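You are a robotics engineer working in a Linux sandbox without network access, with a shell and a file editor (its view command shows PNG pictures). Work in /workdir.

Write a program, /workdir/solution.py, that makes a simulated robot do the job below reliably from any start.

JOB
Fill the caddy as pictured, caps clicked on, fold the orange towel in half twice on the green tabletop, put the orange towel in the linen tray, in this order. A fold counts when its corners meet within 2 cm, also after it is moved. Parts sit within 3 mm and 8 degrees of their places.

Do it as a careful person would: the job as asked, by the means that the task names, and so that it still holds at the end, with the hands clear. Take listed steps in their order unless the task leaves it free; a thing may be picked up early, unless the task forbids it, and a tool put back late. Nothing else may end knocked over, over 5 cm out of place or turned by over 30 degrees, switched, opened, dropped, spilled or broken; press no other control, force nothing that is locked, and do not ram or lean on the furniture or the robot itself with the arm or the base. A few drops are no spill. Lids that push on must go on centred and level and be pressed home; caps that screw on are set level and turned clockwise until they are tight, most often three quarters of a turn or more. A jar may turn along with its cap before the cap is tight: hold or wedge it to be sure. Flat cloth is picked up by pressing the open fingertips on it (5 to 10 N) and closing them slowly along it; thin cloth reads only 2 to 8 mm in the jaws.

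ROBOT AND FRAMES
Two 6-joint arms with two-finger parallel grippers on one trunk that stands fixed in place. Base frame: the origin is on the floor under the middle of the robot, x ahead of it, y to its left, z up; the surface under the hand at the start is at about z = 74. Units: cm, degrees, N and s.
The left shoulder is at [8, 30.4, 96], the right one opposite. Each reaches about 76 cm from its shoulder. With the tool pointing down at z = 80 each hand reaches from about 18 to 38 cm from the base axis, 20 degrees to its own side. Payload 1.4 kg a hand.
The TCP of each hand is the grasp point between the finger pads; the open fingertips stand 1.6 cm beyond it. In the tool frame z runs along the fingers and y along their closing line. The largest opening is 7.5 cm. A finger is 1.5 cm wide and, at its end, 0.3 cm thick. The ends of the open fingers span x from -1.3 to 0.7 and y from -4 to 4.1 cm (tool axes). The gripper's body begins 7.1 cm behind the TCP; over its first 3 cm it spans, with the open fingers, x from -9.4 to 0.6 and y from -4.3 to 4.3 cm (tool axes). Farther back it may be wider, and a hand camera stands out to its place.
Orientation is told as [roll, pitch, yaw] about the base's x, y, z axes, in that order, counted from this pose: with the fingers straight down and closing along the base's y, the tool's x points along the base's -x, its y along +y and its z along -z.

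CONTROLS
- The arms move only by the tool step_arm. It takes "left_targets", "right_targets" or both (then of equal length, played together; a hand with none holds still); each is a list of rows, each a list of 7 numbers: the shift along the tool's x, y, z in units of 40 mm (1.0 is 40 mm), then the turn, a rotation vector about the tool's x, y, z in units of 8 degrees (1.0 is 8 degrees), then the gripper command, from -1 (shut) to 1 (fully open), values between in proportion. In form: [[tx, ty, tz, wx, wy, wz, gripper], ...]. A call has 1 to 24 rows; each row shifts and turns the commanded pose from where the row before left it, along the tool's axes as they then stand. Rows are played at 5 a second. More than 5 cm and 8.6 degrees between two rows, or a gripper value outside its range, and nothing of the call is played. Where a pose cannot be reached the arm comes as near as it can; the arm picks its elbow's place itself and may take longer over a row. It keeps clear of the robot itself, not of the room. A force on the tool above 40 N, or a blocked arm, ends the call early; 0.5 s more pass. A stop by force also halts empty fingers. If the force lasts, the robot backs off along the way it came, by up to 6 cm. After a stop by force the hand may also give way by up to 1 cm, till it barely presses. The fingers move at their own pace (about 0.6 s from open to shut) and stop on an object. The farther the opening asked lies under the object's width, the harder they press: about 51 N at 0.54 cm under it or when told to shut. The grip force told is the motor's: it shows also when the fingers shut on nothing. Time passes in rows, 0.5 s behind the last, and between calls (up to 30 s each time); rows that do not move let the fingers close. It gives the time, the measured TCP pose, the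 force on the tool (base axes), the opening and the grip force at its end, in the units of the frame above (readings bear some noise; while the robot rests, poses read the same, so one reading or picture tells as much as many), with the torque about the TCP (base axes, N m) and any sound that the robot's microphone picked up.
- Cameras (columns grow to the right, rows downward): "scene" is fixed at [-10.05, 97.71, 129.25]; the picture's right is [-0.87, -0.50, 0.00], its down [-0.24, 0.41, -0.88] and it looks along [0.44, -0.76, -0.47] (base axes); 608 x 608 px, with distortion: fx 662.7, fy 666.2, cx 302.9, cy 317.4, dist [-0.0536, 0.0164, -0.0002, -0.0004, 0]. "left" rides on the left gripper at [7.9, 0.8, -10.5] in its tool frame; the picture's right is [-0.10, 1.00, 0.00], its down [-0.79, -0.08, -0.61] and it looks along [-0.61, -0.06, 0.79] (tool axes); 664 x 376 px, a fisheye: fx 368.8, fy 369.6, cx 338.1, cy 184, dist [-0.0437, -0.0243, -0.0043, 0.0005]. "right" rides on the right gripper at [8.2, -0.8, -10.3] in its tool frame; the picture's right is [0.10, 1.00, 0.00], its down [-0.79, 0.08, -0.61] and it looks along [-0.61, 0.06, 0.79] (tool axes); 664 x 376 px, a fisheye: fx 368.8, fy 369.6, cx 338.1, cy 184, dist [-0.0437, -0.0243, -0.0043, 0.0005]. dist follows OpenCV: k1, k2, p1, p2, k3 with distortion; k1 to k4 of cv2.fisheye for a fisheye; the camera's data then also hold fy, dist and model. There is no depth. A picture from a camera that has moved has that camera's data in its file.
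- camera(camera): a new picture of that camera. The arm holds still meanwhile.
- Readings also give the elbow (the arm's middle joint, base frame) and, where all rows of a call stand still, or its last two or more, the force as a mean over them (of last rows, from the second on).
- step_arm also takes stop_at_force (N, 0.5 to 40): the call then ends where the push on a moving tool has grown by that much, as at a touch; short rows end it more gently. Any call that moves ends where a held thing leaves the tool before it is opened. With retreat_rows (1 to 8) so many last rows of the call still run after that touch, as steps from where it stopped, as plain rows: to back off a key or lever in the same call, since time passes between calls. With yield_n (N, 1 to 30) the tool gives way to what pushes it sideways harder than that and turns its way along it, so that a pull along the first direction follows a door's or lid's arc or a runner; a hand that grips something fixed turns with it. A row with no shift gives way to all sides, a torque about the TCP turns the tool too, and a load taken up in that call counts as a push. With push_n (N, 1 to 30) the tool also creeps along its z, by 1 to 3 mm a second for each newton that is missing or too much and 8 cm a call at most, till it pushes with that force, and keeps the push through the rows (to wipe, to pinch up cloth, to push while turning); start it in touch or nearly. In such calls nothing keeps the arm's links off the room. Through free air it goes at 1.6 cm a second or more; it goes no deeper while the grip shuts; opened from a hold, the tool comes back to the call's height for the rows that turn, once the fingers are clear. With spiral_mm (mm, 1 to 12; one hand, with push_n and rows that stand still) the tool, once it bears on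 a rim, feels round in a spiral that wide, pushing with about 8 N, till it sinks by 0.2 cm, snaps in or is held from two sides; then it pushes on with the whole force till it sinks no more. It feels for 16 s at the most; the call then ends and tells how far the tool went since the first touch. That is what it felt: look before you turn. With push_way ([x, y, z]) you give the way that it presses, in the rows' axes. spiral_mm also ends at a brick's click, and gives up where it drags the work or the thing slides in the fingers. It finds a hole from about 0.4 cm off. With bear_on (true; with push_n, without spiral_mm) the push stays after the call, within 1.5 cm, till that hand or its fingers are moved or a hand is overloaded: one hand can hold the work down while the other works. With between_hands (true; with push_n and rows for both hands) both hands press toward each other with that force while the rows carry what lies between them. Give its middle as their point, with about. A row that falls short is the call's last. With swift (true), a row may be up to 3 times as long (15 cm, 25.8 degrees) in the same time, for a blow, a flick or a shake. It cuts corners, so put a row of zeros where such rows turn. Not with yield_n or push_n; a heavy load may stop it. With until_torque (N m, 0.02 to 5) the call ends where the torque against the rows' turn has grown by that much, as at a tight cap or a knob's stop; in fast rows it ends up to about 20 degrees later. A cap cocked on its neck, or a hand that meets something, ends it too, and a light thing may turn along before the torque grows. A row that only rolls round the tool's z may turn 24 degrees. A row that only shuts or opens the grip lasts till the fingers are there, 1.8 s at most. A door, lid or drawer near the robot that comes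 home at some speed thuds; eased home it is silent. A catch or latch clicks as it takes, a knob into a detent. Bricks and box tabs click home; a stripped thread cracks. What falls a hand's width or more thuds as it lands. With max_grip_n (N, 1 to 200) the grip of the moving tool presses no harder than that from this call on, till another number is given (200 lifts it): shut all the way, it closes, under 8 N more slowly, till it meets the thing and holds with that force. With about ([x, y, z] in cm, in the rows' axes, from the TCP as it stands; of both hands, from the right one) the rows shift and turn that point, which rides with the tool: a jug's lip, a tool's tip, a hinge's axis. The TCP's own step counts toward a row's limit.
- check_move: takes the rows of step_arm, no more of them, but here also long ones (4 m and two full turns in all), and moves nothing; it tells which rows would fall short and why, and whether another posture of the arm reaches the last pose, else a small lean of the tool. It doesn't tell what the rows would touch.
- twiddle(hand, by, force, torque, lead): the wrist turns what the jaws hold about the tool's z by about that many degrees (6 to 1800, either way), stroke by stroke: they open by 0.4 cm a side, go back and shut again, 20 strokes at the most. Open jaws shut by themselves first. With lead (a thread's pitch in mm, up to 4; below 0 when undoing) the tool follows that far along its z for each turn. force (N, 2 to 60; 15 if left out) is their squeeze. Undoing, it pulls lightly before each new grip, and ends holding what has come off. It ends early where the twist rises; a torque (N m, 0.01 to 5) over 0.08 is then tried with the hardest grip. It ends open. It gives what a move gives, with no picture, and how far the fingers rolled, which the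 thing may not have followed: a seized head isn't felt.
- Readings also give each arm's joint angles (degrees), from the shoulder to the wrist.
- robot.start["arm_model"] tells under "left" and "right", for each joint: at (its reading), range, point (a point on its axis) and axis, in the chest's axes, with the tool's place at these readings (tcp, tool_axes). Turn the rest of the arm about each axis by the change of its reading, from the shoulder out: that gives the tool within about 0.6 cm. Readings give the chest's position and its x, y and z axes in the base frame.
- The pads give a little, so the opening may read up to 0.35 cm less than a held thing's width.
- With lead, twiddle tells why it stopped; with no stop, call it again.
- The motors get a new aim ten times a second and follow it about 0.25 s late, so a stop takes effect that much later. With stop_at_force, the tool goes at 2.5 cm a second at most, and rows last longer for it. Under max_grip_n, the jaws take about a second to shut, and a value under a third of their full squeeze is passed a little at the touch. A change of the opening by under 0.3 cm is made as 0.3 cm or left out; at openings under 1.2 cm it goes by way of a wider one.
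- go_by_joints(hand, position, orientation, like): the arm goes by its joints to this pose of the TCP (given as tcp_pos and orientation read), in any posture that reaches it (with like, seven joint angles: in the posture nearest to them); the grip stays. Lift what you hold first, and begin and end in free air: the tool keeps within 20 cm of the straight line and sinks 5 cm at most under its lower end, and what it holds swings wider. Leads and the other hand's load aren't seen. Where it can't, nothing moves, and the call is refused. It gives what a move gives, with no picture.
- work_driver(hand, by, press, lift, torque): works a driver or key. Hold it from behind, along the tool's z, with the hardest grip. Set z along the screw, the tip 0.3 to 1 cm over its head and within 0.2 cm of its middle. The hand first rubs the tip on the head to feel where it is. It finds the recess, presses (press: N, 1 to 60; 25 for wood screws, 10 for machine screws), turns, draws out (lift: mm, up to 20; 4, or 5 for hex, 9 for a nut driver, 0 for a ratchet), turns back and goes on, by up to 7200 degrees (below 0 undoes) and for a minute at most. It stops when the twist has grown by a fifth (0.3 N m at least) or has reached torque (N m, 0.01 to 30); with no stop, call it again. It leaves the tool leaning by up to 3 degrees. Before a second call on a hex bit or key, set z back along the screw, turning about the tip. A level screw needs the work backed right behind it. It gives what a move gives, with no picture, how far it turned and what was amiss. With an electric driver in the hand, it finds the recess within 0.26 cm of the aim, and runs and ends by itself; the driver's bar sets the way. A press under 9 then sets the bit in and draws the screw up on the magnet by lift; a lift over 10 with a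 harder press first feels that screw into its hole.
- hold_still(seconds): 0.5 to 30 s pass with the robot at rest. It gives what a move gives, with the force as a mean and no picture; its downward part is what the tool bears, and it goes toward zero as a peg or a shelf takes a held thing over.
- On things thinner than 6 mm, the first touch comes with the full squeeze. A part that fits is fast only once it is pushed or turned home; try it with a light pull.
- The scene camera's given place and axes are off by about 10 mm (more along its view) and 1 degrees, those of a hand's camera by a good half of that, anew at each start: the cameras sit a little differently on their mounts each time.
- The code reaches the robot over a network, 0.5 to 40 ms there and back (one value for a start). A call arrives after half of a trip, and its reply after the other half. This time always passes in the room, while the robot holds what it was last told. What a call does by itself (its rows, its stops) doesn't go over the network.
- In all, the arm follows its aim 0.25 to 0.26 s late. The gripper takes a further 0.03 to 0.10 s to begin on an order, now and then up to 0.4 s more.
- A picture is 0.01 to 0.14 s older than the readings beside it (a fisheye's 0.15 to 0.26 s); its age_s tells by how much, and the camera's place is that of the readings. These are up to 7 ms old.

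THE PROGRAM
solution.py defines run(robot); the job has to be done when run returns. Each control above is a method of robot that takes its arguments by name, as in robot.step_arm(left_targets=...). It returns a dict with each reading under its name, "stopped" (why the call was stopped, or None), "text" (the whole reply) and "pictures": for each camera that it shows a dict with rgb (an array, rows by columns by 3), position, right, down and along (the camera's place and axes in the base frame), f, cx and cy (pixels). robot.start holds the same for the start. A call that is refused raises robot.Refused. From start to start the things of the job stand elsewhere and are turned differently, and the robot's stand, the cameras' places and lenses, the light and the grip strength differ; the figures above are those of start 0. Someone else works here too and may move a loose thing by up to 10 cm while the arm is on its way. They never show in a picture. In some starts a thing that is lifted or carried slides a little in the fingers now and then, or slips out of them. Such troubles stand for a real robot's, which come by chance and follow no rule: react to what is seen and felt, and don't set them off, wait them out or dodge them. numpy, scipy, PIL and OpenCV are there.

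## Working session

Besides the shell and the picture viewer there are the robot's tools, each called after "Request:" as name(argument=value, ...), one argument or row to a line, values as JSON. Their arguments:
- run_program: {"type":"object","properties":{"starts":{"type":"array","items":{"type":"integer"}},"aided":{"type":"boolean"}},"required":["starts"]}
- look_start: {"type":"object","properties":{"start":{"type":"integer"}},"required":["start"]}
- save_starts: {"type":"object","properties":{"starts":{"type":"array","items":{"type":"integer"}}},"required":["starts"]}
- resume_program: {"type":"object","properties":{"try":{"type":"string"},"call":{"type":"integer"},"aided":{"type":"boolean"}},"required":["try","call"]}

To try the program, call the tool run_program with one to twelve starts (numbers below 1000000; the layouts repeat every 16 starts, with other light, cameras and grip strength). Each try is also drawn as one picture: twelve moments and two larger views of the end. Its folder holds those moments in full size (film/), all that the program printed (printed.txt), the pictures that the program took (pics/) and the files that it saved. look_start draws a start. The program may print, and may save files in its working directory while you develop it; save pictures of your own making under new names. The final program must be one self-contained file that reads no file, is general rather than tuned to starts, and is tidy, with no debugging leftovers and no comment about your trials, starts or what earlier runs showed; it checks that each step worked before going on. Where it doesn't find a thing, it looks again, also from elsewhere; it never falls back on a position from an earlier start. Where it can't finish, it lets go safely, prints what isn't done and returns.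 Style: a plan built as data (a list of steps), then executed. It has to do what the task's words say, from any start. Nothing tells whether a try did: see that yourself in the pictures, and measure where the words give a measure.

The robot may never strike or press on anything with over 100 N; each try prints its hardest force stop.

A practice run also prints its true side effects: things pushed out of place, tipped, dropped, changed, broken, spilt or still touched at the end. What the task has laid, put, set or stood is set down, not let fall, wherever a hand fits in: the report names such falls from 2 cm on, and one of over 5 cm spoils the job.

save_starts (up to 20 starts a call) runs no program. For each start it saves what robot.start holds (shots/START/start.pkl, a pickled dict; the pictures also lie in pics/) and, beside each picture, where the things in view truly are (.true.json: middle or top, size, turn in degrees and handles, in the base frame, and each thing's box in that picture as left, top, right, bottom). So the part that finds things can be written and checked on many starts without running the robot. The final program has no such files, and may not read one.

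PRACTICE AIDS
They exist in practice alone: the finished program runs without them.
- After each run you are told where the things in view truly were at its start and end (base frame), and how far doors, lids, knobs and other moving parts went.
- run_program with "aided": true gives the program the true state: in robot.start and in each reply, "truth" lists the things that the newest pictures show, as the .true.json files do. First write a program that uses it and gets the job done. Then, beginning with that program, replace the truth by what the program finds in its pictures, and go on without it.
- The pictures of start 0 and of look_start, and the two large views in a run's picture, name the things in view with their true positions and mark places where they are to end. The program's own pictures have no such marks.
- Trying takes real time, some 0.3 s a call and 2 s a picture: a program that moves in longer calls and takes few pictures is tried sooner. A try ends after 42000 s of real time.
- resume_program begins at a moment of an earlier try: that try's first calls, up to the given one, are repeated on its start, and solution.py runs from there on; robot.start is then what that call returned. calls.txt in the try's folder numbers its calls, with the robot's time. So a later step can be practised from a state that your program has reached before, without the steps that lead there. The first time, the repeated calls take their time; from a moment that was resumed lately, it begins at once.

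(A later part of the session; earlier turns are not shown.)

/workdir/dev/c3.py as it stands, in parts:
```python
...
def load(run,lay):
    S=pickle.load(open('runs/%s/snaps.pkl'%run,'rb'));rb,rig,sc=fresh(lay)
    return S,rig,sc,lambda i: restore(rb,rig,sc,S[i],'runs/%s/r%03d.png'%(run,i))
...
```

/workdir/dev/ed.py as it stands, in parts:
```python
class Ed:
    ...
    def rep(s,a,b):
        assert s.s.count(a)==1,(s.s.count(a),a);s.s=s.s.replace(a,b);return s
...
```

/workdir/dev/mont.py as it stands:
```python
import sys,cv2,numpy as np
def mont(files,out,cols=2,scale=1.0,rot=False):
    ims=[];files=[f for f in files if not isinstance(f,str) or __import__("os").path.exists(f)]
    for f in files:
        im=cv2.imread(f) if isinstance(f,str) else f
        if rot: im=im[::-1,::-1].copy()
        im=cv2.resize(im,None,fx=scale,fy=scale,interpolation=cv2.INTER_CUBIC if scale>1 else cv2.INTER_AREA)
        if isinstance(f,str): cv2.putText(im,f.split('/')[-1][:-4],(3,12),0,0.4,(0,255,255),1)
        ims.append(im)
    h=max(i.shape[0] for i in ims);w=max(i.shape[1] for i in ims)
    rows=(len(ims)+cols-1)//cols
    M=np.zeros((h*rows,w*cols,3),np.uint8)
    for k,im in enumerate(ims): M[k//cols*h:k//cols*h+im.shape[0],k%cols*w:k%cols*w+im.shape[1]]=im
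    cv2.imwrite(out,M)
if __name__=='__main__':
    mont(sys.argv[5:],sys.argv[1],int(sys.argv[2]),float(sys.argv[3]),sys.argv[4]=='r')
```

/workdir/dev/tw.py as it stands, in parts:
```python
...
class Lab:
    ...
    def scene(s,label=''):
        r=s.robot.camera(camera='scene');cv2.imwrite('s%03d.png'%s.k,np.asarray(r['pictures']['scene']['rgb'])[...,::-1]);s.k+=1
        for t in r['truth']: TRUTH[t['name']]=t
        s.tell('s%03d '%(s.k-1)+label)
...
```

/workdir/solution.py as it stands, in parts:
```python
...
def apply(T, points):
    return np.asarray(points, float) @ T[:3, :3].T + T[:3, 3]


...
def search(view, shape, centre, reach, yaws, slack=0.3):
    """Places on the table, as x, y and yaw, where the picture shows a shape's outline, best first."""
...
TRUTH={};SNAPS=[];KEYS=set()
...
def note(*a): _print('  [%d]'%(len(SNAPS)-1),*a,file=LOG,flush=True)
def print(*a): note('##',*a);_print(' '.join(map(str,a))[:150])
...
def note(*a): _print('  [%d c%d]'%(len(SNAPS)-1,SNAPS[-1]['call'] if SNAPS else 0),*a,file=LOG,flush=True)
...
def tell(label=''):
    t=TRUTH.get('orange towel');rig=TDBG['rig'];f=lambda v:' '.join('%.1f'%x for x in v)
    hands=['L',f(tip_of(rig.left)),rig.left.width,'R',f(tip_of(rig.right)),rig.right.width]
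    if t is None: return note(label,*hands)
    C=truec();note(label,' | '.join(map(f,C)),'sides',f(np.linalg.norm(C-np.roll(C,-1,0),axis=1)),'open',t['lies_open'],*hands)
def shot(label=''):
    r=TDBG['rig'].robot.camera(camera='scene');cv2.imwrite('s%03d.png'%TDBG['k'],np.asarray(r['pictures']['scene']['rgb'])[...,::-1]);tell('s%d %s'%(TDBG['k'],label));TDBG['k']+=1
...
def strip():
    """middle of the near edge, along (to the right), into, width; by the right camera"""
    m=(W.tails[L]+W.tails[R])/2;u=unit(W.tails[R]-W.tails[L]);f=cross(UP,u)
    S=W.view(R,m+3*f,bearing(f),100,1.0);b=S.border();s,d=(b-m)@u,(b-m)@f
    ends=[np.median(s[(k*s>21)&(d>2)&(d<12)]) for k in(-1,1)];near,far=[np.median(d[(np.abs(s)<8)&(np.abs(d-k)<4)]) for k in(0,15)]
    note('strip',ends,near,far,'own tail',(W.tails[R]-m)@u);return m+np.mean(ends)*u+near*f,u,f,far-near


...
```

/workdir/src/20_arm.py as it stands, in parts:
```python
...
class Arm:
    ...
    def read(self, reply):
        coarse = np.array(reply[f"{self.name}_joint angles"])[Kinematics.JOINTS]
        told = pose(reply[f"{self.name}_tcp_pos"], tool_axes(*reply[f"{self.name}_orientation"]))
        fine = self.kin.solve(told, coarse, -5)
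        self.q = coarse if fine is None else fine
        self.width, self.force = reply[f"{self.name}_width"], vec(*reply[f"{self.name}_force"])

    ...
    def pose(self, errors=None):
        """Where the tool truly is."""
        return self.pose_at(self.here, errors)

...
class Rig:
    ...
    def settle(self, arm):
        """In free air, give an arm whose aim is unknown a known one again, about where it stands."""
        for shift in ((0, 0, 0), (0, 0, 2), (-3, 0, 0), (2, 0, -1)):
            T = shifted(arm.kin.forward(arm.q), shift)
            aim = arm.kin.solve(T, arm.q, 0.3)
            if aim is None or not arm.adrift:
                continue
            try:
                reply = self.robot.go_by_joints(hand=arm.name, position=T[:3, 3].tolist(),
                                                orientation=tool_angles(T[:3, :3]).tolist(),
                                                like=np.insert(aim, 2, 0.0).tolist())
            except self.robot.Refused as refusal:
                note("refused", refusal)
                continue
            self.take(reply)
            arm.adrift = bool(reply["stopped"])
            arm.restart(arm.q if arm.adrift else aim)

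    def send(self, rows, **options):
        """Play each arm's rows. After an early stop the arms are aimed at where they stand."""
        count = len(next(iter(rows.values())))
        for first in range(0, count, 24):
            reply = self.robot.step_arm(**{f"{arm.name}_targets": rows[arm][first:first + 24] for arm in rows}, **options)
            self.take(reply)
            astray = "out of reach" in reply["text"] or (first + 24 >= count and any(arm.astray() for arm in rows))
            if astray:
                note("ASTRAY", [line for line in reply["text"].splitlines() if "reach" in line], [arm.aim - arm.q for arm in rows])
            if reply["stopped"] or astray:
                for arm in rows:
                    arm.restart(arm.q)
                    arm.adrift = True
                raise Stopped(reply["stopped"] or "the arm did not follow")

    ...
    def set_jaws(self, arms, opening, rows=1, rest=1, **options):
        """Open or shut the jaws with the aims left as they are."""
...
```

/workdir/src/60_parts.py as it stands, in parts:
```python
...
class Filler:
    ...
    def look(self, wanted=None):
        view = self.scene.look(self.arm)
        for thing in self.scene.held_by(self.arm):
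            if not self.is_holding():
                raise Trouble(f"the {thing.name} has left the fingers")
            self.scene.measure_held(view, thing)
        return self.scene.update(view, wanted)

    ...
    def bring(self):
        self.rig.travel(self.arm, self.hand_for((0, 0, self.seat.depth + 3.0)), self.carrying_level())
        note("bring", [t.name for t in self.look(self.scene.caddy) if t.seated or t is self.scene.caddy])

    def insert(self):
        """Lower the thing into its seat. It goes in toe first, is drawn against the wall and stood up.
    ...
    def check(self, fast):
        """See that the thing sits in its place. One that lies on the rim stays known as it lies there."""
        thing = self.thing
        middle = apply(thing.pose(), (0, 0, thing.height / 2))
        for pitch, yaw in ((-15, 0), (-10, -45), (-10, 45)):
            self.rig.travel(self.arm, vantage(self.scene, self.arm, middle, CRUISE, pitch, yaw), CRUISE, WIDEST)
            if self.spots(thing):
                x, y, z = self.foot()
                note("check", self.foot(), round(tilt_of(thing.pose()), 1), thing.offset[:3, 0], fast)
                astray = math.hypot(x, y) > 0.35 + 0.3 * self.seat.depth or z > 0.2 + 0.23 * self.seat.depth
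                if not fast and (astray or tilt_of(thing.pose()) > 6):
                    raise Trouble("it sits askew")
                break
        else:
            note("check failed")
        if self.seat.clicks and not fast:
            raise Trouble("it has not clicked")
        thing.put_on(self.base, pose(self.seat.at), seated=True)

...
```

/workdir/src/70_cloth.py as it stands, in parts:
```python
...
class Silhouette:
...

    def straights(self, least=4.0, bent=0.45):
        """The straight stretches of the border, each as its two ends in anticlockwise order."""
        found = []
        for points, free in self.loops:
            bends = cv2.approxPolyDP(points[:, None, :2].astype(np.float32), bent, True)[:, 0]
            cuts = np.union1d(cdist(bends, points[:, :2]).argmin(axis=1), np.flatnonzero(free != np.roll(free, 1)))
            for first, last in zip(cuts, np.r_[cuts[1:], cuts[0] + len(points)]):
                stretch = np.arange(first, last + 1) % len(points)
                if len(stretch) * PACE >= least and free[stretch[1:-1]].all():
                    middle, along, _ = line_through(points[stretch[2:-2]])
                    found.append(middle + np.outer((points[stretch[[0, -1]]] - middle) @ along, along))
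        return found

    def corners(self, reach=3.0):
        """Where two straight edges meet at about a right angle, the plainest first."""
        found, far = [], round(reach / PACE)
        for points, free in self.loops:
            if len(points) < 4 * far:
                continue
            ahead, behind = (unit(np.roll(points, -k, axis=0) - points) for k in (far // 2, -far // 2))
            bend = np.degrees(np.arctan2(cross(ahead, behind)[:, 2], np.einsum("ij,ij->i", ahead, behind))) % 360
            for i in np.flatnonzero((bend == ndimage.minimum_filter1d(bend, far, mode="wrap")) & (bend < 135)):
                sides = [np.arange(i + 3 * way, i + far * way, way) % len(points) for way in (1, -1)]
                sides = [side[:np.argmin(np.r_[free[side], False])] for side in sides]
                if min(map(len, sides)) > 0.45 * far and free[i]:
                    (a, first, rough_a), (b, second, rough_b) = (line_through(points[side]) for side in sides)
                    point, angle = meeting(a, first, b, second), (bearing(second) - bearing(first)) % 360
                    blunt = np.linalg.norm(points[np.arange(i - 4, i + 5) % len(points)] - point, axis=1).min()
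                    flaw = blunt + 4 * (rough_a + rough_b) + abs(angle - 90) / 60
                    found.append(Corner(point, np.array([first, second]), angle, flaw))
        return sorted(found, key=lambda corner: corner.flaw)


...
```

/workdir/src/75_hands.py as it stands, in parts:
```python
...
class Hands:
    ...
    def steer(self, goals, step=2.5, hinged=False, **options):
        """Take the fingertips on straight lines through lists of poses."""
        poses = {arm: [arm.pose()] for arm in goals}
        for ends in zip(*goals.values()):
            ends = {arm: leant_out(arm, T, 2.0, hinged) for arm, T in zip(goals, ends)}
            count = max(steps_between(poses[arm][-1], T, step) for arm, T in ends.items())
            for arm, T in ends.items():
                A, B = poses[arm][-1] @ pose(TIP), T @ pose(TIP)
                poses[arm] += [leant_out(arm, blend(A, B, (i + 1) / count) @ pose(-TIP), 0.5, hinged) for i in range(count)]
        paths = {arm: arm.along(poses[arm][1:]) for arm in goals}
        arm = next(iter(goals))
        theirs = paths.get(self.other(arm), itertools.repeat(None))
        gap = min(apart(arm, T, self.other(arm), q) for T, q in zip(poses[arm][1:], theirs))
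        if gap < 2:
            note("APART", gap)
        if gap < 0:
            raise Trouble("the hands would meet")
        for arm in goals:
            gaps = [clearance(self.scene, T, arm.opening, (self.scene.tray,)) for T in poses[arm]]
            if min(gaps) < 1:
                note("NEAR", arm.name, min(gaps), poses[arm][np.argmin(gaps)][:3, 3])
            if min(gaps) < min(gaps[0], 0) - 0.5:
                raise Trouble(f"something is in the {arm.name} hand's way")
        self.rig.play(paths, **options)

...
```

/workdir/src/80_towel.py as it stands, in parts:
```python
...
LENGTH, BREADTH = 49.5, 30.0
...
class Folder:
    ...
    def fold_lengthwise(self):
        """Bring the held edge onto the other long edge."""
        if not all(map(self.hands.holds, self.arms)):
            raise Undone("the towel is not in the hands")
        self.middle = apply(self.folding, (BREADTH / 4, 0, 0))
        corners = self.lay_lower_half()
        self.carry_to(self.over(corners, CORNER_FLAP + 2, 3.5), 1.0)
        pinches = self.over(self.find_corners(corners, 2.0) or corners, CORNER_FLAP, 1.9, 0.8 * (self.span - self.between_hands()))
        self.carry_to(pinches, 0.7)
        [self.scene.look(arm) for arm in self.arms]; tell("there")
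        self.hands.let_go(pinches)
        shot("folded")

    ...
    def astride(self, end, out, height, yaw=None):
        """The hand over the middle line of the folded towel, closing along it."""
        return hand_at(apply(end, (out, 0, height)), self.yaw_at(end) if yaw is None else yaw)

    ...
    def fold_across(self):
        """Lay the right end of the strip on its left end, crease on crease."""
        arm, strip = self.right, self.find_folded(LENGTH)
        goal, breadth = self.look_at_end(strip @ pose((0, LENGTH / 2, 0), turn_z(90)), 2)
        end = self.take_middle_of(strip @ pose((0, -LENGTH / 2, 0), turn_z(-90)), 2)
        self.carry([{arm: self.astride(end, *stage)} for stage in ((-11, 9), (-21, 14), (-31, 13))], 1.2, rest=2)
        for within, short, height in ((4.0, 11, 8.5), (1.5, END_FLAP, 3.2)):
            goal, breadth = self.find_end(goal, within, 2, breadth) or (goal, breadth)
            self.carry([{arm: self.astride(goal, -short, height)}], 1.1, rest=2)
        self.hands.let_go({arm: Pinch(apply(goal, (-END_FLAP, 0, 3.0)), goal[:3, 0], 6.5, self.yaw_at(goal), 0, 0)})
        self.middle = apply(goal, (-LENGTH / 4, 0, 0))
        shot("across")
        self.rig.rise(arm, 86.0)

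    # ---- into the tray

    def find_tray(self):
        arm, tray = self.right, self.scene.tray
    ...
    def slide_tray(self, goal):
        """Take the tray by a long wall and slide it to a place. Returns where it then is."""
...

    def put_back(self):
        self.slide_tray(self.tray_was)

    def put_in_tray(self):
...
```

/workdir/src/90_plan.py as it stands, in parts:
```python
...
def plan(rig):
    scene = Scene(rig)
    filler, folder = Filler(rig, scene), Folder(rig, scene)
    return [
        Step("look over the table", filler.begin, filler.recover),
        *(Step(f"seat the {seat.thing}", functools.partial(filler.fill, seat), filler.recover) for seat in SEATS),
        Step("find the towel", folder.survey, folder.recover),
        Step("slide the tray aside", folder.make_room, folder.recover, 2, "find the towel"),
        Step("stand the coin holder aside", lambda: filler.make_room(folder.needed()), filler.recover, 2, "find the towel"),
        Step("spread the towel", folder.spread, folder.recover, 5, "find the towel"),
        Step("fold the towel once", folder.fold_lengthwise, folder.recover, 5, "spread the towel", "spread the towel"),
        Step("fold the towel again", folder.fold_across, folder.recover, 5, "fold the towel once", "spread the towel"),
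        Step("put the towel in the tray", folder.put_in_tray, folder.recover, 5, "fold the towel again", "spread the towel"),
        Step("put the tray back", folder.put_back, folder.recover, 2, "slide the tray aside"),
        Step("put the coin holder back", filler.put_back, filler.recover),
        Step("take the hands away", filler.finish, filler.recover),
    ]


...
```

```bash
cd /workdir && python3 - <<'EOF'
import sys;sys.path.insert(0,'dev')
from ed import Ed
with Ed('src/20_arm.py') as e:
    e.rep('''Refused as refusal:
                note("refused", refusal)''','''Refused:
                note("refused", __import__("sys").exc_info()[1])''')
    e.rep("            if astray:\n","            if astray:  #D\n")
with Ed('src/60_parts.py') as e:
    e.rep('''        note("bring", [t.name for t in self.look(self.scene.caddy) if t.seated or t is self.scene.caddy])''','''        self.look(self.scene.caddy)''')
    e.rep('''        else:
            note("check failed")''','''        else:  #D
            note("check failed")''')
with Ed('src/75_hands.py') as e:
    e.rep("        if gap < 2:\n","        if gap < 2:  #D\n")
    e.rep("            if min(gaps) < 1:\n","            if min(gaps) < 1:  #D\n")
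with Ed('src/70_cloth.py') as e:
    a=e.s.index("    def straights(");b=e.s.index("    def corners(");e.s=e.s[:a]+e.s[b:]
with Ed('src/80_towel.py') as e:
    e.rep('''        [self.scene.look(arm) for arm in self.arms]; tell("there")''','''        tell("there")''')
    e.rep('''    def put_back(self):
        self.slide_tray(self.tray_was)''','''    def put_back(self):
        if self.tray_was is not None:
            self.slide_tray(self.tray_was)''')
    e.rep('''        self.middle = apply(goal, (-LENGTH / 4, 0, 0))
        shot("across")
''','''        self.middle = apply(goal, (-LENGTH / 4, 0, 0))
        tell("across")
        pats = [self.astride(goal @ pose((0, aside, 0)), -2.2, height) for aside in (0, -5.5) for height in (6, 0.8, 0.8, 6)]
        self.rig.set_jaws([arm], 0.0, rest=2)
        self.hands.steer({arm: pats}, 1.0)
        shot("patted")
''')
with Ed('src/90_plan.py') as e:
    e.rep('folder.put_back, folder.recover, 2, "slide the tray aside")','folder.put_back, folder.recover)')
    e.rep('"fold the towel again", "spread the towel"),','"fold the towel again", "slide the tray aside"),')
EOF
cat > dev/clean.sh <<'EOF'
#!/bin/bash
# the final program: src without the logging
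cd /workdir
python3 - <<'P'
import glob,re,ast
s='\n\n\n'.join(open(f).read().strip('\n') for f in sorted(glob.glob('src/*.py')))+'\n'
s=''.join(l for l in s.splitlines(True) if not re.match(r'\s*(note|shot|tell)\(',l) and not l.rstrip().endswith('#D'))
t=ast.parse(s);open('solution.py','w').write(s);open('dev/clean.py','w').write(s)
assert not re.search(r'\b(note|shot|tell)\(|TRUTH|__import__',s)
defs=[n.name for n in ast.walk(t) if isinstance(n,(ast.FunctionDef,ast.ClassDef))]+[x.id for n in t.body if isinstance(n,ast.Assign) for g in n.targets for x in ast.walk(g) if isinstance(x,ast.Name)]
print(len(s.splitlines()),'lines; unused:',[d for d in defs if len(re.findall(r'\b'+d+r'\b',s))<2],'long:',[i+1 for i,l in enumerate(s.splitlines()) if len(l)>140])
P
EOF
chmod +x dev/clean.sh; dev/clean.sh; dev/fb.sh "tries=None"
```

```text
2497 lines; unused: [] long: [1900]
```

Request:
run_program(
  starts=[64,70],
  aided=true,
)

```text
start 64: the program ran to its end; ended at 1246 s after 687 calls; force stops 0; side effects: none; picture: runs/081_start64/film.png
truly, at the start (base frame, cm): shampoo bottle middle [19.2, 56.8, 79.1], turned -134.0 degrees; shower gel bottle middle [36.9, 20.3, 79.1], turned 151.0 degrees; conditioner bottle middle [21.8, 31.2, 79.1], turned 36.0 degrees; tooth mug middle [19.0, 41.0, 77.5], turned -3.0 degrees; guest soap middle [34.1, 50.4, 75.1], turned -88.0 degrees; small nail brush middle [27.1, 49.6, 75.2], turned 32.0 degrees; shower coin middle [28.3, 24.3, 75.8], turned -100.0 degrees; blue bottle cap middle [29.1, 12.2, 75.0], turned 49.0 degrees; green bottle cap middle [44.3, 18.5, 75.0], turned 83.0 degrees; pink bottle cap middle [27.5, 37.0, 75.0], turned 96.0 degrees; orange towel middle [40.3, -12.3,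 76.0], its own corners [[39.9, -6.4, 74.2], [48.2, -20.5, 74.3], [40.5, -25.2, 75.0], [33.3, 2.5, 74.3]], 26% lying open; green tabletop top [47.0, -1.0, 74.0], turned 90.0 degrees; kit basket top [37.0, -36.2, 74.4], turned -98.0 degrees; token holder middle [28.5, 24.2, 74.7], turned -100.0 degrees; linen tray middle [37.0, -36.2, 76.2], turned -98.0 degrees; shower caddy middle [45.0, 36.5, 75.7], turned -90.0 degrees
truly, at the end (base frame, cm): shampoo bottle middle [48.3, 43.8, 79.9], turned -163.0 degrees; shower gel bottle middle [48.3, 37.5, 79.9], turned 171.0 degrees; conditioner bottle middle [48.3, 31.4, 79.9], turned 77.0 degrees; tooth mug middle [41.9, 44.3, 78.3], turned -11.0 degrees; guest soap middle [41.8, 38.2, 75.9], turned -89.0 degrees; small nail brush middle [41.8, 31.5, 76.1], turned 90.0 degrees; shower coin middle [48.4, 26.9, 76.1], turned -90.0 degrees; blue bottle cap middle [48.3, 43.8, 84.9], turned 111.0 degrees; green bottle cap middle [48.3, 37.5, 84.9], turned 103.0 degrees; pink bottle cap middle [48.3, 31.4, 84.9], turned 86.0 degrees; orange towel middle [45.1, 10.9, 75.2], its own corners [[51.9, 23.5, 75.2], [51.8, 22.7, 75.7], [51.9, 21.0, 76.1], [52.0, 23.2, 74.6]], 26% lying open; green tabletop top [47.0, -1.0, 74.0], turned 90.0 degrees; kit basket top [36.7, -36.2, 74.4], turned -98.0 degrees; linen tray middle [36.7, -36.2, 76.2], turned -98.0 degrees; shower caddy middle [45.0, 36.5, 75.7], turned -90.0 degrees; token holder middle [28.3, 24.6, 74.7], turned -100.0 degrees
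brush: it does not show where it was
coin holder: stopped in row 3 (left hand): the held thing left the tool; the commanded pose is now the measured one
put the towel in the tray: the towel has been moved
put the towel in the tray: the towel has been moved
put the towel in the tray: the towel has been moved
put the towel in the tray: the towel has been moved
put the towel in the tray: the towel has been moved
left: ['put the towel in the tray']

start 70: the program ran to its end; ended at 1101 s after 595 calls; force stops 0; side effects: none; picture: runs/081_start70/film.png
truly, at the start (base frame, cm): shampoo bottle middle [24.6, 28.2, 79.1], turned 1.0 degrees; shower gel bottle middle [28.5, -0.4, 79.1], turned 148.0 degrees; conditioner bottle middle [34.4, 21.5, 79.1], turned 110.0 degrees; tooth mug middle [45.8, 37.9, 77.5], turned -63.0 degrees; guest soap middle [29.7, 37.9, 75.1], turned -67.0 degrees; small nail brush middle [25.7, 15.6, 75.2], turned -87.0 degrees; shower coin middle [27.2, 6.6, 75.8], turned -86.0 degrees; blue bottle cap middle [36.5, 13.9, 75.0], turned 55.0 degrees; green bottle cap middle [35.9, 33.3, 75.0], turned 33.0 degrees; pink bottle cap middle [44.9, 0.4, 75.0], turned 131.0 degrees; orange towel middle [48.7, -17.5, 76.1], its own corners [[46.1, -12.3, 74.2], [58.8, -22.5, 74.3], [53.4, -29.6, 75.1], [37.9, -8.0, 74.3]], 25% lying open; green tabletop top [52.0, -16.0, 74.0], turned 90.0 degrees; kit basket top [41.6, -56.8, 74.4], turned -77.0 degrees; token holder middle [27.4, 6.6, 74.7], turned -86.0 degrees; shower caddy middle [50.0, 21.5, 75.7], turned -90.0 degrees; leaflet middle [70.0, 10.8, 87.3], turned -97.0 degrees
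truly, at the end (base frame, cm): shampoo bottle middle [53.5, 28.8, 79.9], turned -32.0 degrees; shower gel bottle middle [53.4, 22.6, 79.9], turned 175.0 degrees; conditioner bottle middle [53.4, 16.3, 79.9], turned 118.0 degrees; tooth mug middle [47.3, 29.4, 78.3], turned -73.0 degrees; guest soap middle [47.0, 23.3, 75.9], turned 90.0 degrees; small nail brush middle [46.9, 16.5, 76.1], turned 90.0 degrees; shower coin middle [53.4, 11.8, 76.1], turned -91.0 degrees; blue bottle cap middle [53.5, 28.8, 84.9], turned 78.0 degrees; green bottle cap middle [53.4, 22.6, 84.9], turned 8.0 degrees; pink bottle cap middle [53.4, 16.3, 84.9], turned 139.0 degrees; orange towel middle [41.3, -56.3, 75.6], its own corners [[29.0, -52.1, 75.5], [27.1, -53.0, 76.4], [28.6, -52.1, 76.7], [28.6, -52.3, 75.0]], 26% lying open; green tabletop top [52.0, -16.0, 74.0], turned 90.0 degrees; kit basket top [41.5, -56.7, 74.4], turned -79.0 degrees; linen tray middle [41.5, -56.7, 76.2], turned -79.0 degrees; shower caddy middle [50.2, 21.6, 75.7], turned -91.0 degrees; token holder middle [27.0, 7.1, 74.7], turned -87.0 degrees
green cap: it has been moved
soap: it does not go in
soap: the arm did not follow
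left: []
```

```bash
cd /workdir; cat dev/tl.sh; for d in runs/081_*; do echo $d; grep -E "##|STEP|span|pinched|folded|across|patted|in tray|tray |rectangle|NEAR|APART|STOP|ASTRAY" $d/log.txt | grep -v "STEP seat" | cut -c1-150; done
```

```text
#!/bin/bash
# tl.sh RUNNO [width] [from]: the towel part of the logs
for f in /workdir/runs/$1*/log.txt; do echo "== $f"; sed 's/array//g;s/np.float64//g;s/  */ /g' $f | awk "/${3:-STEP find the towel|resumed}/{p=1} p" | cut -c1-${2:-200}; done
runs/081_start64
  [-1 c0] STEP look over the table
  [63 c181] ## brush: it does not show where it was
  [89 c254] STEP find the towel
  [99 c275] STEP slide the tray aside
  [101 c280] tray [ 35.35 -36.7 ] -8.97212087108521 [ 35.36 -45.7 ] -8.977497210832652 [37.0, -36.2, 76.2]
  [101 c280] tray wall 0.29
  [102 c287] tray [ 35.45 -45.62] -9.212569081153406 [ 35.36 -45.7 ] -8.977497210832652 [37.3, -45.0, 76.2]
  [103 c289] STEP stand the coin holder aside
  [106 c295] ## coin holder: stopped in row 3 (left hand): the held thing left the tool; the commanded pose is now the measured one
  [113 c320] STEP spread the towel
  [118 c332] pinched left [34.63 -1.28] -109 0 0.4
  [121 c347] pinched right [32.82 -2.54] 3 -5 0.32
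  [121 c347] span 61.77608492624768 59.933657856554966
  [123 c368] pinched left [38.16  9.9 ] -51 0 0.42
  [123 c368] span 48.22883965020971 46.34444518662851
  [125 c389] pinched left [41.71 19.43] -65 0 0.46
  [130 c411] pinched right [33.15  1.43] 4 -5 0.4
  [130 c411] span 57.69238613826132 55.78712479935033
  [132 c431] pinched left [45.42 13.32] -57 0 0.4
  [132 c431] span 46.74536339612429 45.34877275267385
  [135 c453] pinched left [45.44 17.65] -61 0 0.42
  [140 c475] pinched right [30.02  4.95] 4 -5 0.46
  [140 c475] span 53.850253801347854 51.507604419644956
  [145 c507] pinched left [30.63  8.84] 41 -5 0.34
  [145 c507] span 59.89387275256254 58.21519703739173
  [145 c507] NEAR left 0.4748262643136741 [49.08 17.22 79.65]
  [147 c528] pinched right [ 38.53 -15.25] 56 0 0.4
  [147 c528] NEAR left 0.5046873290948 [49.22 17.51 79.81]
  [147 c528] span 46.730740228006496 44.44518214569821
  [147 c528] NEAR left 0.4748262643136741 [49.08 17.22 79.65]
  [149 c549] pinched right [ 38.11 -27.18] 102 0 0.4
  [149 c549] NEAR left 0.38876163732583824 [48.99 17.34 79.78]
  [151 c559] pinched left [30.92 17.23] -86 0 0.42
  [151 c559] span 50.115145309991505 47.493988299343926
  [151 c559] STEP fold the towel once
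  [155 c576] s20 folded 50.7 21.2 75.3 | 51.6 -28.1 75.6 | 51.3 -28.4 74.5 | 50.8 20.7 74.7 sides 49.3 1.2 49.1 0.8 open 0.51 L 47.6 20.4 78.7 5.97 R 
  [155 c576] STEP fold the towel again
  [156 c583] rectangle [43.13 -4.   74.  ] [0.01 1.   0.  ] (52.444553645869625, 16.53941258964611) 0.8450521284754131
  [158 c587] pinched right [ 42.72 -23.83] -1 0 0.86
  [160 c597] across MAX 2.6 51.6 22.8 75.2 | 51.4 22.1 75.7 | 51.5 20.2 76.1 | 51.7 22.6 74.6 sides 0.9 1.9 2.8 0.6 open 0.28 L 30.2 43.8 97.8 7.26 R 
  [160 c597] s21 patted MAX 2.5 51.9 23.5 75.2 | 51.8 22.7 75.7 | 51.9 21.0 76.1 | 52.0 23.2 74.6 sides 0.9 1.7 2.7 0.7 open 0.26 L 30.2 43.8 97.8 7.2
  [160 c597] STEP put the towel in the tray
  [161 c607] rectangle [45.5 11.  74. ] [0. 1. 0.] (27.3, 19.3) 0.8502723528630265
  [162 c609] tray [ 35.49 -45.59] -9.236873184198458 [ 45.5  -23.38] -90.0 [37.3, -45.0, 76.2]
  [162 c609] tray wall 0.29
  [163 c617] tray [ 45.17 -23.69] -89.20277439941285 [ 45.5  -23.38] -90.0 [46.7, -23.4, 76.2]
  [164 c619] ## put the towel in the tray: the towel has been moved
  [164 c619] STEP put the towel in the tray
  [165 c624] rectangle [45.43 10.86 74.  ] [0.02 1.   0.  ] (27.329054358409067, 18.93167417206862) 0.8605781245205975
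  [166 c626] tray [ 45.13 -23.73] -89.20287757797135 [ 44.57 -23.51] -91.43209391059264 [46.7, -23.4, 76.2]
  [167 c628] ## put the towel in the tray: the towel has been moved
  [167 c628] STEP put the towel in the tray
  [168 c633] rectangle [45.5 11.  74. ] [0. 1. 0.] (27.299996185302735, 19.3) 0.8493235068615891
  [169 c635] tray [ 45.11 -23.76] -89.19685320887046 [ 45.5  -23.38] -90.0 [46.7, -23.4, 76.2]
  [170 c637] ## put the towel in the tray: the towel has been moved
  [170 c637] STEP put the towel in the tray
  [171 c642] rectangle [45.5 11.  74. ] [ 0. -1.  0.] (27.3, 19.3) 0.8474254588244226
  [172 c644] tray [ 45.11 -23.75] -89.21603294009762 [ 45.5  -23.38] -90.0 [46.7, -23.4, 76.2]
  [173 c646] ## put the towel in the tray: the towel has been moved
  [173 c646] STEP put the towel in the tray
  [174 c651] rectangle [45.42 10.88 74.  ] [0.02 1.   0.  ] (27.316556356076124, 18.956668269981737) 0.8636989459051415
  [175 c653] tray [ 45.1  -23.76] -89.21598299070989 [ 44.56 -23.49] -91.43209294914413 [46.7, -23.4, 76.2]
  [176 c655] ## put the towel in the tray: the towel has been moved
  [176 c655] STEP put the tray back
  [177 c659] tray [ 45.1  -23.77] -89.21603670237594 [ 35.36 -36.7 ] -8.977497210832652 [46.7, -23.4, 76.2]
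  [177 c659] tray wall 0.29
  [178 c667] tray [ 35.25 -36.71] -8.948874467744758 [ 35.36 -36.7 ] -8.977497210832652 [36.7, -36.2, 76.2]
  [178 c667] STEP put the coin holder back
  [184 c686] STEP take the hands away
  [184 c686] ## left: ['put the towel in the tray']
runs/081_start70
  [-1 c0] STEP look over the table
  [36 c105] ## green cap: it has been moved
  [71 c214] ## soap: it does not go in
  [72 c217] ASTRAY ["left hand out of reach, approached as far as the arm can: row 6 (row 6: the arm would meet the robot's body; short by 0.3 cm and 
  [72 c217] ## soap: the arm did not follow
  [104 c309] STEP find the towel
  [114 c330] STEP slide the tray aside
  [116 c335] tray [ 41.11 -57.46] 12.695164428414413 [ 41.06 -66.5 ] 12.68247668152813 [41.6, -56.8, 76.2]
  [116 c335] tray wall 0.29
  [117 c342] tray [ 41.28 -66.19] 12.657184311906404 [ 41.06 -66.5 ] 12.68247668152813 [42.0, -65.5, 76.2]
  [118 c344] STEP stand the coin holder aside
  [124 c360] STEP spread the towel
  [129 c372] pinched left [41.42 -9.41] -71 -10 0.39
  [132 c387] pinched right [30.94  2.94] 3 -5 0.34
  [132 c387] span 57.11271097915344 55.86781519274112
  [134 c408] pinched left [40.7   0.22] -60 0 0.39
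  [134 c408] span 50.382904862425576 48.254338883107
  [139 c441] pinched left [41.37  7.84] 17 -5 0.44
  [139 c441] span 59.56232684910552 58.33741027142155
  [141 c461] pinched right [ 35.2  -29.28] 52 0 0.39
  [141 c461] span 47.56275636488467 46.32438120657545
  [143 c481] pinched right [ 33.54 -36.7 ] 89 0 0.42
  [145 c491] pinched left [38.4   8.45] -100 0 0.39
  [145 c491] span 50.85079402185728 48.07580258918006
  [145 c491] STEP fold the towel once
  [149 c508] s12 folded 47.5 6.5 75.4 | 43.7 -42.7 75.6 | 43.4 -43.0 74.5 | 47.3 5.8 74.7 sides 49.3 1.2 49.0 1.0 open 0.52 L 45.9 6.0 79.1 5.95 R 41.
  [149 c508] STEP fold the towel again
  [150 c515] rectangle [ 38.23 -17.56  74.  ] [0.08 1.   0.  ] (51.79953439931191, 16.081775472955435) 0.8526119040418677
  [152 c519] pinched right [ 36.29 -37.98] -5 0 0.78
  [154 c529] across MAX 2.4 47.4 5.7 74.9 | 46.9 7.7 75.6 | 47.1 6.0 76.0 | 47.3 5.3 74.4 sides 2.2 1.8 1.8 0.6 open 0.26 L 29.9 44.1 97.9 7.46 R 39.2
  [154 c529] s13 patted MAX 2.4 47.3 5.7 74.9 | 46.9 7.7 75.6 | 47.1 5.9 76.0 | 47.2 5.3 74.4 sides 2.2 1.9 1.7 0.6 open 0.26 L 29.9 44.0 97.9 7.46 R 
  [154 c529] STEP put the towel in the tray
  [155 c539] rectangle [39.5 -5.  74. ] [0. 1. 0.] (27.3, 17.3) 0.8072370789133795
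  [156 c541] tray [ 41.34 -66.1 ] 12.753764939381197 [ 39.5  -39.38] -90.0 [42.0, -65.5, 76.2]
  [156 c541] tray wall 0.29
  [157 c549] tray [ 39.67 -39.33] -88.59070936785297 [ 39.5  -39.38] -90.0 [40.2, -38.7, 76.2]
  [158 c551] pinched right [ 38.48 -12.91] 0 0 0.91
  [158 c551] s14 in tray MAX 2.1 46.9 -27.2 75.5 | 46.3 -25.2 76.5 | 46.9 -26.7 76.7 | 46.7 -26.8 75.0 sides 2.3 1.6 1.7 0.7 open 0.26 L 29.9 44.0 97.
  [159 c563] STEP put the tray back
  [160 c565] tray [ 39.68 -39.39] -88.65444167224338 [ 41.06 -57.5 ] 12.68247668152813 [40.2, -38.7, 76.2]
  [160 c565] tray wall 0.29
  [161 c573] tray [ 40.93 -57.32] 10.789554304067963 [ 41.06 -57.5 ] 12.68247668152813 [41.5, -56.7, 76.2]
  [161 c573] STEP put the coin holder back
  [167 c594] STEP take the hands away
  [167 c594] ## left: []
```

```bash
cd /workdir && dev/tl.sh 081 230 "STEP fold the towel once" | grep -vE "tray \[|tray wall|rectangle|STEP" | head -52; cat dev/mm.py; python3 dev/mm.py 081_start64 3 0.65 r152 r153 r154 r155 r156 r157 r158 r159 r160 r161 r164 r163
```

```text
== /workdir/runs/081_start64/log.txt
 [151 c559] s18 hang 52.0 20.6 103.5 | 52.8 -29.2 103.2 | 55.2 -28.6 77.7 | 54.3 20.3 77.6 sides 49.8 25.6 48.9 26.0 open 0.13 L 50.4 18.5 103.6 0.4 R 51.1 -28.4 103.8 0.4
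 [151 c559] s19 back 41.3 20.4 81.2 | 42.1 -29.1 80.6 | 51.2 -28.4 74.8 | 50.4 20.8 74.9 sides 49.5 10.8 49.2 11.1 open 0.51 L 39.6 18.4 81.2 0.4 R 40.0 -28.3 81.0 0.4
 [152 c572] corners left [48. 19.75] [([48.6, 19.8], 90, 0.22, -136)]
 [153 c573] corners right [ 48. -29.75] [([49.4, -28.8], 97, 0.31, 138)]
 [154 c575] corners left [48.64 19.78] [([48.6, 19.8], 93, 0.24, -136)]
 [155 c576] corners right [ 49.35 -28.85] [([49.2, -28.8], 97, 0.29, 137)]
 [155 c576] there 46.8 21.3 75.8 | 47.4 -28.3 75.7 | 51.6 -28.2 74.8 | 50.7 20.7 74.9 sides 49.6 4.3 48.9 4.0 open 0.51 L 45.1 19.3 75.8 0.4 R 45.3 -27.5 76.2 0.4
 [155 c576] s20 folded 50.7 21.2 75.3 | 51.6 -28.1 75.6 | 51.3 -28.4 74.5 | 50.8 20.7 74.7 sides 49.3 1.2 49.1 0.8 open 0.51 L 47.6 20.4 78.7 5.97 R 48.0 -28.4 78.5 5.97
 [157 c585] end [43.37 20.75] [(60, ([1.39, 1.68, 1.73])), (26, ([14.89, 14.94, 15.05])), (30, ([-0.53, -0.5 , -0.47]))]
 [158 c587] end [ 42.89 -28.75] [(60, ([0.37, 0.39, 0.44])), (34, ([15.12, 15.48, 15.54])), (34, ([-0.31, -0.21, -0.12]))]
 [158 c587] pinched right [ 42.72 -23.83] -1 0 0.86
 [159 c595] end [42.88 22.44] [(61, ([-1.46, -1.17, -1.03])), (33, ([15.89, 15.97, 16.03])), (33, ([0.45, 0.53, 0.58]))]
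 [160 c597] end [43.4 21.26] [(61, ([-0.19, 0.09, 0.2 ])), (33, ([15.37, 15.52, 15.67])), (33, ([-0.07, 0.08, 0.23]))]
 [160 c597] across MAX 2.6 51.6 22.8 75.2 | 51.4 22.1 75.7 | 51.5 20.2 76.1 | 51.7 22.6 74.6 sides 0.9 1.9 2.8 0.6 open 0.28 L 30.2 43.8 97.8 7.26 R 43.0 19.8 79.5 6.52
 [160 c597] s21 patted MAX 2.5 51.9 23.5 75.2 | 51.8 22.7 75.7 | 51.9 21.0 76.1 | 52.0 23.2 74.6 sides 0.9 1.7 2.7 0.7 open 0.26 L 30.2 43.8 97.8 7.26 R 49.3 18.7 79.6 0.0
 [164 c619] end [45.5 -1.38] [(72, ([-0.05, 0.19, 0.36])), (35, ([14.34, 14.67, 15.25])), (5, ([-2.12, -2.11, -2.09]))]
 [164 c619] ## put the towel in the tray: the towel has been moved
 [164 c619] look_at_end:2373 < take_middle_of:2378 < put_in_tray:2461 < attempt:2503
 [167 c628] end [45.12 -1.51] [(93, ([-0.12, 0.08, 0.17])), (35, ([14.43, 14.85, 15.44]))]
 [167 c628] ## put the towel in the tray: the towel has been moved
 [167 c628] look_at_end:2373 < take_middle_of:2378 < put_in_tray:2461 < attempt:2503
 [170 c637] end [45.5 -1.38] [(77, ([-0.09, 0.19, 0.27])), (35, ([14.3 , 14.62, 15.16])), (2, ([-2.08, -2.07, -2.07]))]
 [170 c637] ## put the towel in the tray: the towel has been moved
 [170 c637] look_at_end:2373 < take_middle_of:2378 < put_in_tray:2461 < attempt:2503
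 [173 c646] end [45.5 -1.38] [(60, ([-0.09, 0.1 , 0.31])), (35, ([14.23, 14.62, 15.17])), (2, ([-2.08, -2.07, -2.07]))]
 [173 c646] ## put the towel in the tray: the towel has been moved
 [173 c646] look_at_end:2373 < take_middle_of:2378 < put_in_tray:2461 < attempt:2503
 [176 c655] end [45.11 -1.49] [(93, ([-0.1 , 0.07, 0.17])), (35, ([14.37, 14.86, 15.38])), (3, ([-1.94, -1.92, -1.91]))]
 [176 c655] ## put the towel in the tray: the towel has been moved
 [176 c655] look_at_end:2373 < take_middle_of:2378 < put_in_tray:2461 < attempt:2503
 [181 c674] took 2.94 [1.6 1.16 0.44] [ 1.85 1.48 -11.22] [ 0. 0. -0.67] [-0.01 -0.05 -0.27]
 [184 c686] ## left: ['put the towel in the tray']
== /workdir/runs/081_start70/log.txt
 [145 c491] s10 hang 48.1 6.1 103.3 | 44.2 -42.9 103.8 | 46.2 -43.4 78.0 | 48.5 5.5 77.4 sides 49.2 25.9 49.0 25.9 open 0.1 L 47.8 5.0 103.6 0.39 R 43.7 -42.5 103.7 0.42
 [145 c491] s11 back 38.1 7.4 80.6 | 33.9 -41.8 81.2 | 43.3 -43.0 74.7 | 47.2 5.8 75.0 sides 49.4 11.5 49.0 10.8 open 0.52 L 37.6 5.8 81.1 0.39 R 33.3 -41.3 81.1 0.42
 [146 c504] corners left [46.1 6.35] [([46.9, 5.0], 97, 0.25, -145)]
 [147 c505] corners right [ 41.79 -42.96] [([42.7, -43.6], 89, 0.11, 130)]
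 [148 c507] corners left [46.94 5.05] [([46.9, 5.0], 102, 0.34, -145)]
 [149 c508] corners right [ 42.7 -43.64] [([42.6, -43.8], 91, 0.17, 130)]
 [149 c508] there 43.6 6.7 75.5 | 39.6 -42.6 76.0 | 43.4 -43.0 74.8 | 47.2 5.8 75.1 sides 49.5 4.0 48.9 3.7 open 0.51 L 43.1 5.0 75.8 0.39 R 38.9 -42.3 75.9 0.42
 [149 c508] s12 folded 47.5 6.5 75.4 | 43.7 -42.7 75.6 | 43.4 -43.0 74.5 | 47.3 5.8 74.7 sides 49.3 1.2 49.0 1.0 open 0.52 L 45.9 6.0 79.1 5.95 R 41.7 -43.1 79.0 6.03
 [151 c517] end [40.32 7.1 ] [(61, ([-0.23, -0.16, -0.08])), (34, ([14.41, 14.58, 14.68])), (34, ([-0.49, -0.36, -0.3 ]))]
 [152 c519] end [ 36.15 -42.22] [(60, ([1.02, 1.06, 1.07])), (34, ([14.87, 15.04, 15.25])), (33, ([-0.24, -0.22, -0.2 ]))]
 [152 c519] pinched right [ 36.29 -37.98] -5 0 0.78
 [153 c527] end [39.94 6.97] [(61, ([-1.15, -1. , -0.95])), (34, ([14.77, 14.86, 14.93])), (34, ([-0.17, -0.08, -0.01]))]
 [154 c529] end [39.78 5.98] [(61, ([-0.07, 0.02, 0.08])), (34, ([14.8 , 14.92, 15.04])), (34, ([-0.14, -0.02, 0.1 ]))]
 [154 c529] across MAX 2.4 47.4 5.7 74.9 | 46.9 7.7 75.6 | 47.1 6.0 76.0 | 47.3 5.3 74.4 sides 2.2 1.8 1.8 0.6 open 0.26 L 29.9 44.1 97.9 7.46 R 39.2 4.1 79.4 6.45
 [154 c529] s13 patted MAX 2.4 47.3 5.7 74.9 | 46.9 7.7 75.6 | 47.1 5.9 76.0 | 47.2 5.3 74.4 sides 2.2 1.9 1.7 0.6 open 0.26 L 29.9 44.0 97.9 7.46 R 44.8 3.2 80.0 0.0
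 [158 c551] end [ 39.5 -17.38] [(60, ([0.57, 0.84, 1.16])), (34, ([14.82, 14.89, 15.41])), (34, ([-1.12, -1.02, -0.93]))]
 [158 c551] pinched right [ 38.48 -12.91] 0 0 0.91
 [158 c551] spine MAX 2.2 47.3 5.1 75.0 | 46.8 6.9 75.8 | 47.0 5.2 76.1 | 47.2 4.7 74.4 sides 2.0 1.7 1.8 0.7 open 0.23 L 29.9 44.0 97.9 7.46 R 38.6 -13.1 76.1 0.91
"""mm.py RUNNO COLS SCALE r4 s2 ... : montage of hand (upright) and cropped scene pictures"""
import sys,glob;sys.path.insert(0,'/workdir/dev')
from mont import mont
import cv2
R=glob.glob('/workdir/runs/%s*/'%sys.argv[1])[0];ims=[]
for k in sys.argv[4:]:
    im=cv2.imread(R+'%s%03d.%s'%(k[0].lower(),int(k[1:]),'jpg' if k[0]=='o' else 'png'))
    if im is None: continue
    im=im[::-1,::-1].copy() if k[0]=='r' else im if k[0]=='o' else cv2.resize(im[0:344] if k[0]=='S' else im[130:400,70:547],(664,376))
    cv2.putText(im,k,(3,16),0,0.6,(0,255,255),1);ims.append(im)
mont(ims,'/workdir/v/m.png',int(sys.argv[2]),float(sys.argv[3]))
```

View /workdir/v/m.png

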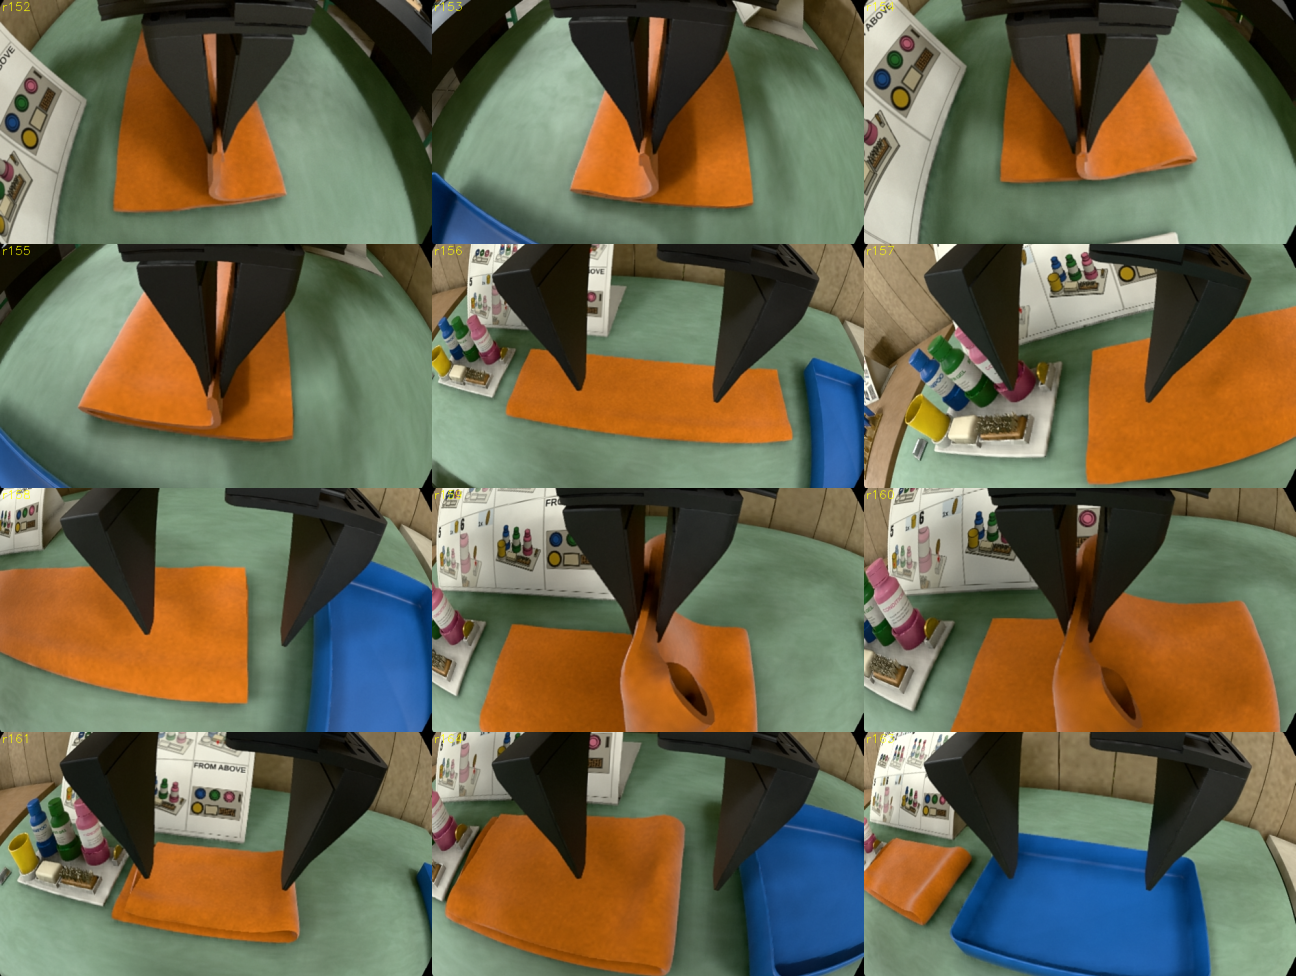

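```bash
cd /workdir && cat > dev/tc.py <<'EOF'
import sys,glob,pickle
R=glob.glob('/workdir/runs/%s*/'%sys.argv[1])[0];S=pickle.load(open(R+'snaps.pkl','rb'))
for i in range(int(sys.argv[2]),int(sys.argv[3])+1):
    for t in S[i]['truth']:
        if t['name']=='orange towel': print(i,S[i]['call'],' | '.join('%.1f %.1f %.1f'%tuple(c) for c in t['own_corners']),t['centre'],t['top_z'])
EOF
python3 dev/tc.py 081_start64 156 161; python3 dev/tc.py 081_start70 150 155;python3 dev/tc.py 078 7 12; python3 dev/mm.py 081_start70 3 0.65 r151 r152 r153 r154 r155 r158 s12 s13 r159
```

```text
156 583 50.7 21.2 75.3 | 51.6 -28.1 75.6 | 51.3 -28.4 74.5 | 50.8 20.7 74.7 [44.2, -3.8, 74.6] 75.6
157 585 50.7 21.2 75.3 | 51.6 -28.1 75.6 | 51.3 -28.4 74.5 | 50.8 20.7 74.7 [44.2, -3.8, 74.6] 75.6
158 587 50.7 21.2 75.3 | 51.6 -28.1 75.6 | 51.3 -28.4 74.5 | 50.8 20.7 74.7 [44.2, -3.8, 74.6] 75.6
159 595 50.7 19.7 75.3 | 50.1 -0.7 88.2 | 50.3 -0.4 86.8 | 50.8 19.4 74.7 [44.2, 2.6, 77.1] 88.5
160 597 50.7 19.7 75.3 | 49.8 6.7 84.0 | 50.0 6.9 82.6 | 50.8 19.4 74.7 [44.2, 5.2, 76.0] 84.0
161 607 51.9 23.5 75.2 | 51.8 22.7 75.7 | 51.9 21.0 76.1 | 52.0 23.2 74.6 [45.1, 10.9, 75.2] 77.3
150 515 47.5 6.5 75.4 | 43.7 -42.7 75.6 | 43.4 -43.0 74.5 | 47.3 5.8 74.7 [38.7, -17.7, 74.6] 75.6
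151 517 47.5 6.5 75.4 | 43.7 -42.7 75.6 | 43.4 -43.0 74.5 | 47.3 5.8 74.7 [38.7, -17.7, 74.6] 75.6
152 519 47.5 6.5 75.4 | 43.7 -42.7 75.6 | 43.4 -43.0 74.5 | 47.3 5.8 74.7 [38.7, -17.7, 74.6] 75.6
153 527 47.3 5.6 75.4 | 44.9 -13.9 89.3 | 45.0 -13.8 87.5 | 47.2 5.2 74.8 [39.5, -9.9, 77.7] 90.2
154 529 47.3 5.6 75.4 | 45.5 -7.0 85.0 | 45.8 -6.7 83.1 | 47.2 5.2 74.8 [39.8, -7.5, 76.5] 85.7
155 539 47.3 5.7 74.9 | 46.9 7.7 75.6 | 47.1 5.9 76.0 | 47.2 5.3 74.4 [39.8, -5.0, 75.2] 77.5
7 513 41.0 16.4 74.3 | 49.3 -31.9 74.3 | 48.6 -31.6 75.3 | 41.1 16.8 75.5 [38.3, -8.7, 74.6] 75.6
8 515 41.0 16.4 74.3 | 49.3 -31.9 74.3 | 48.6 -31.6 75.3 | 41.1 16.8 75.5 [38.3, -8.7, 74.6] 75.6
9 517 41.0 16.4 74.3 | 49.3 -31.9 74.3 | 48.6 -31.6 75.3 | 41.1 16.8 75.5 [38.3, -8.7, 74.6] 75.6
10 525 41.2 15.3 74.3 | 43.2 -4.9 87.1 | 43.8 -3.2 88.6 | 41.2 15.5 75.6 [37.3, -2.1, 77.4] 89.3
11 527 41.2 15.3 74.3 | 41.5 2.0 82.5 | 42.1 3.6 84.0 | 41.2 15.5 75.6 [36.8, 0.4, 76.3] 84.7
12 534 40.8 15.6 74.3 | 40.8 14.8 77.0 | 40.2 16.1 75.6 | 41.0 15.8 75.3 [36.4, 2.8, 75.2] 77.5
```

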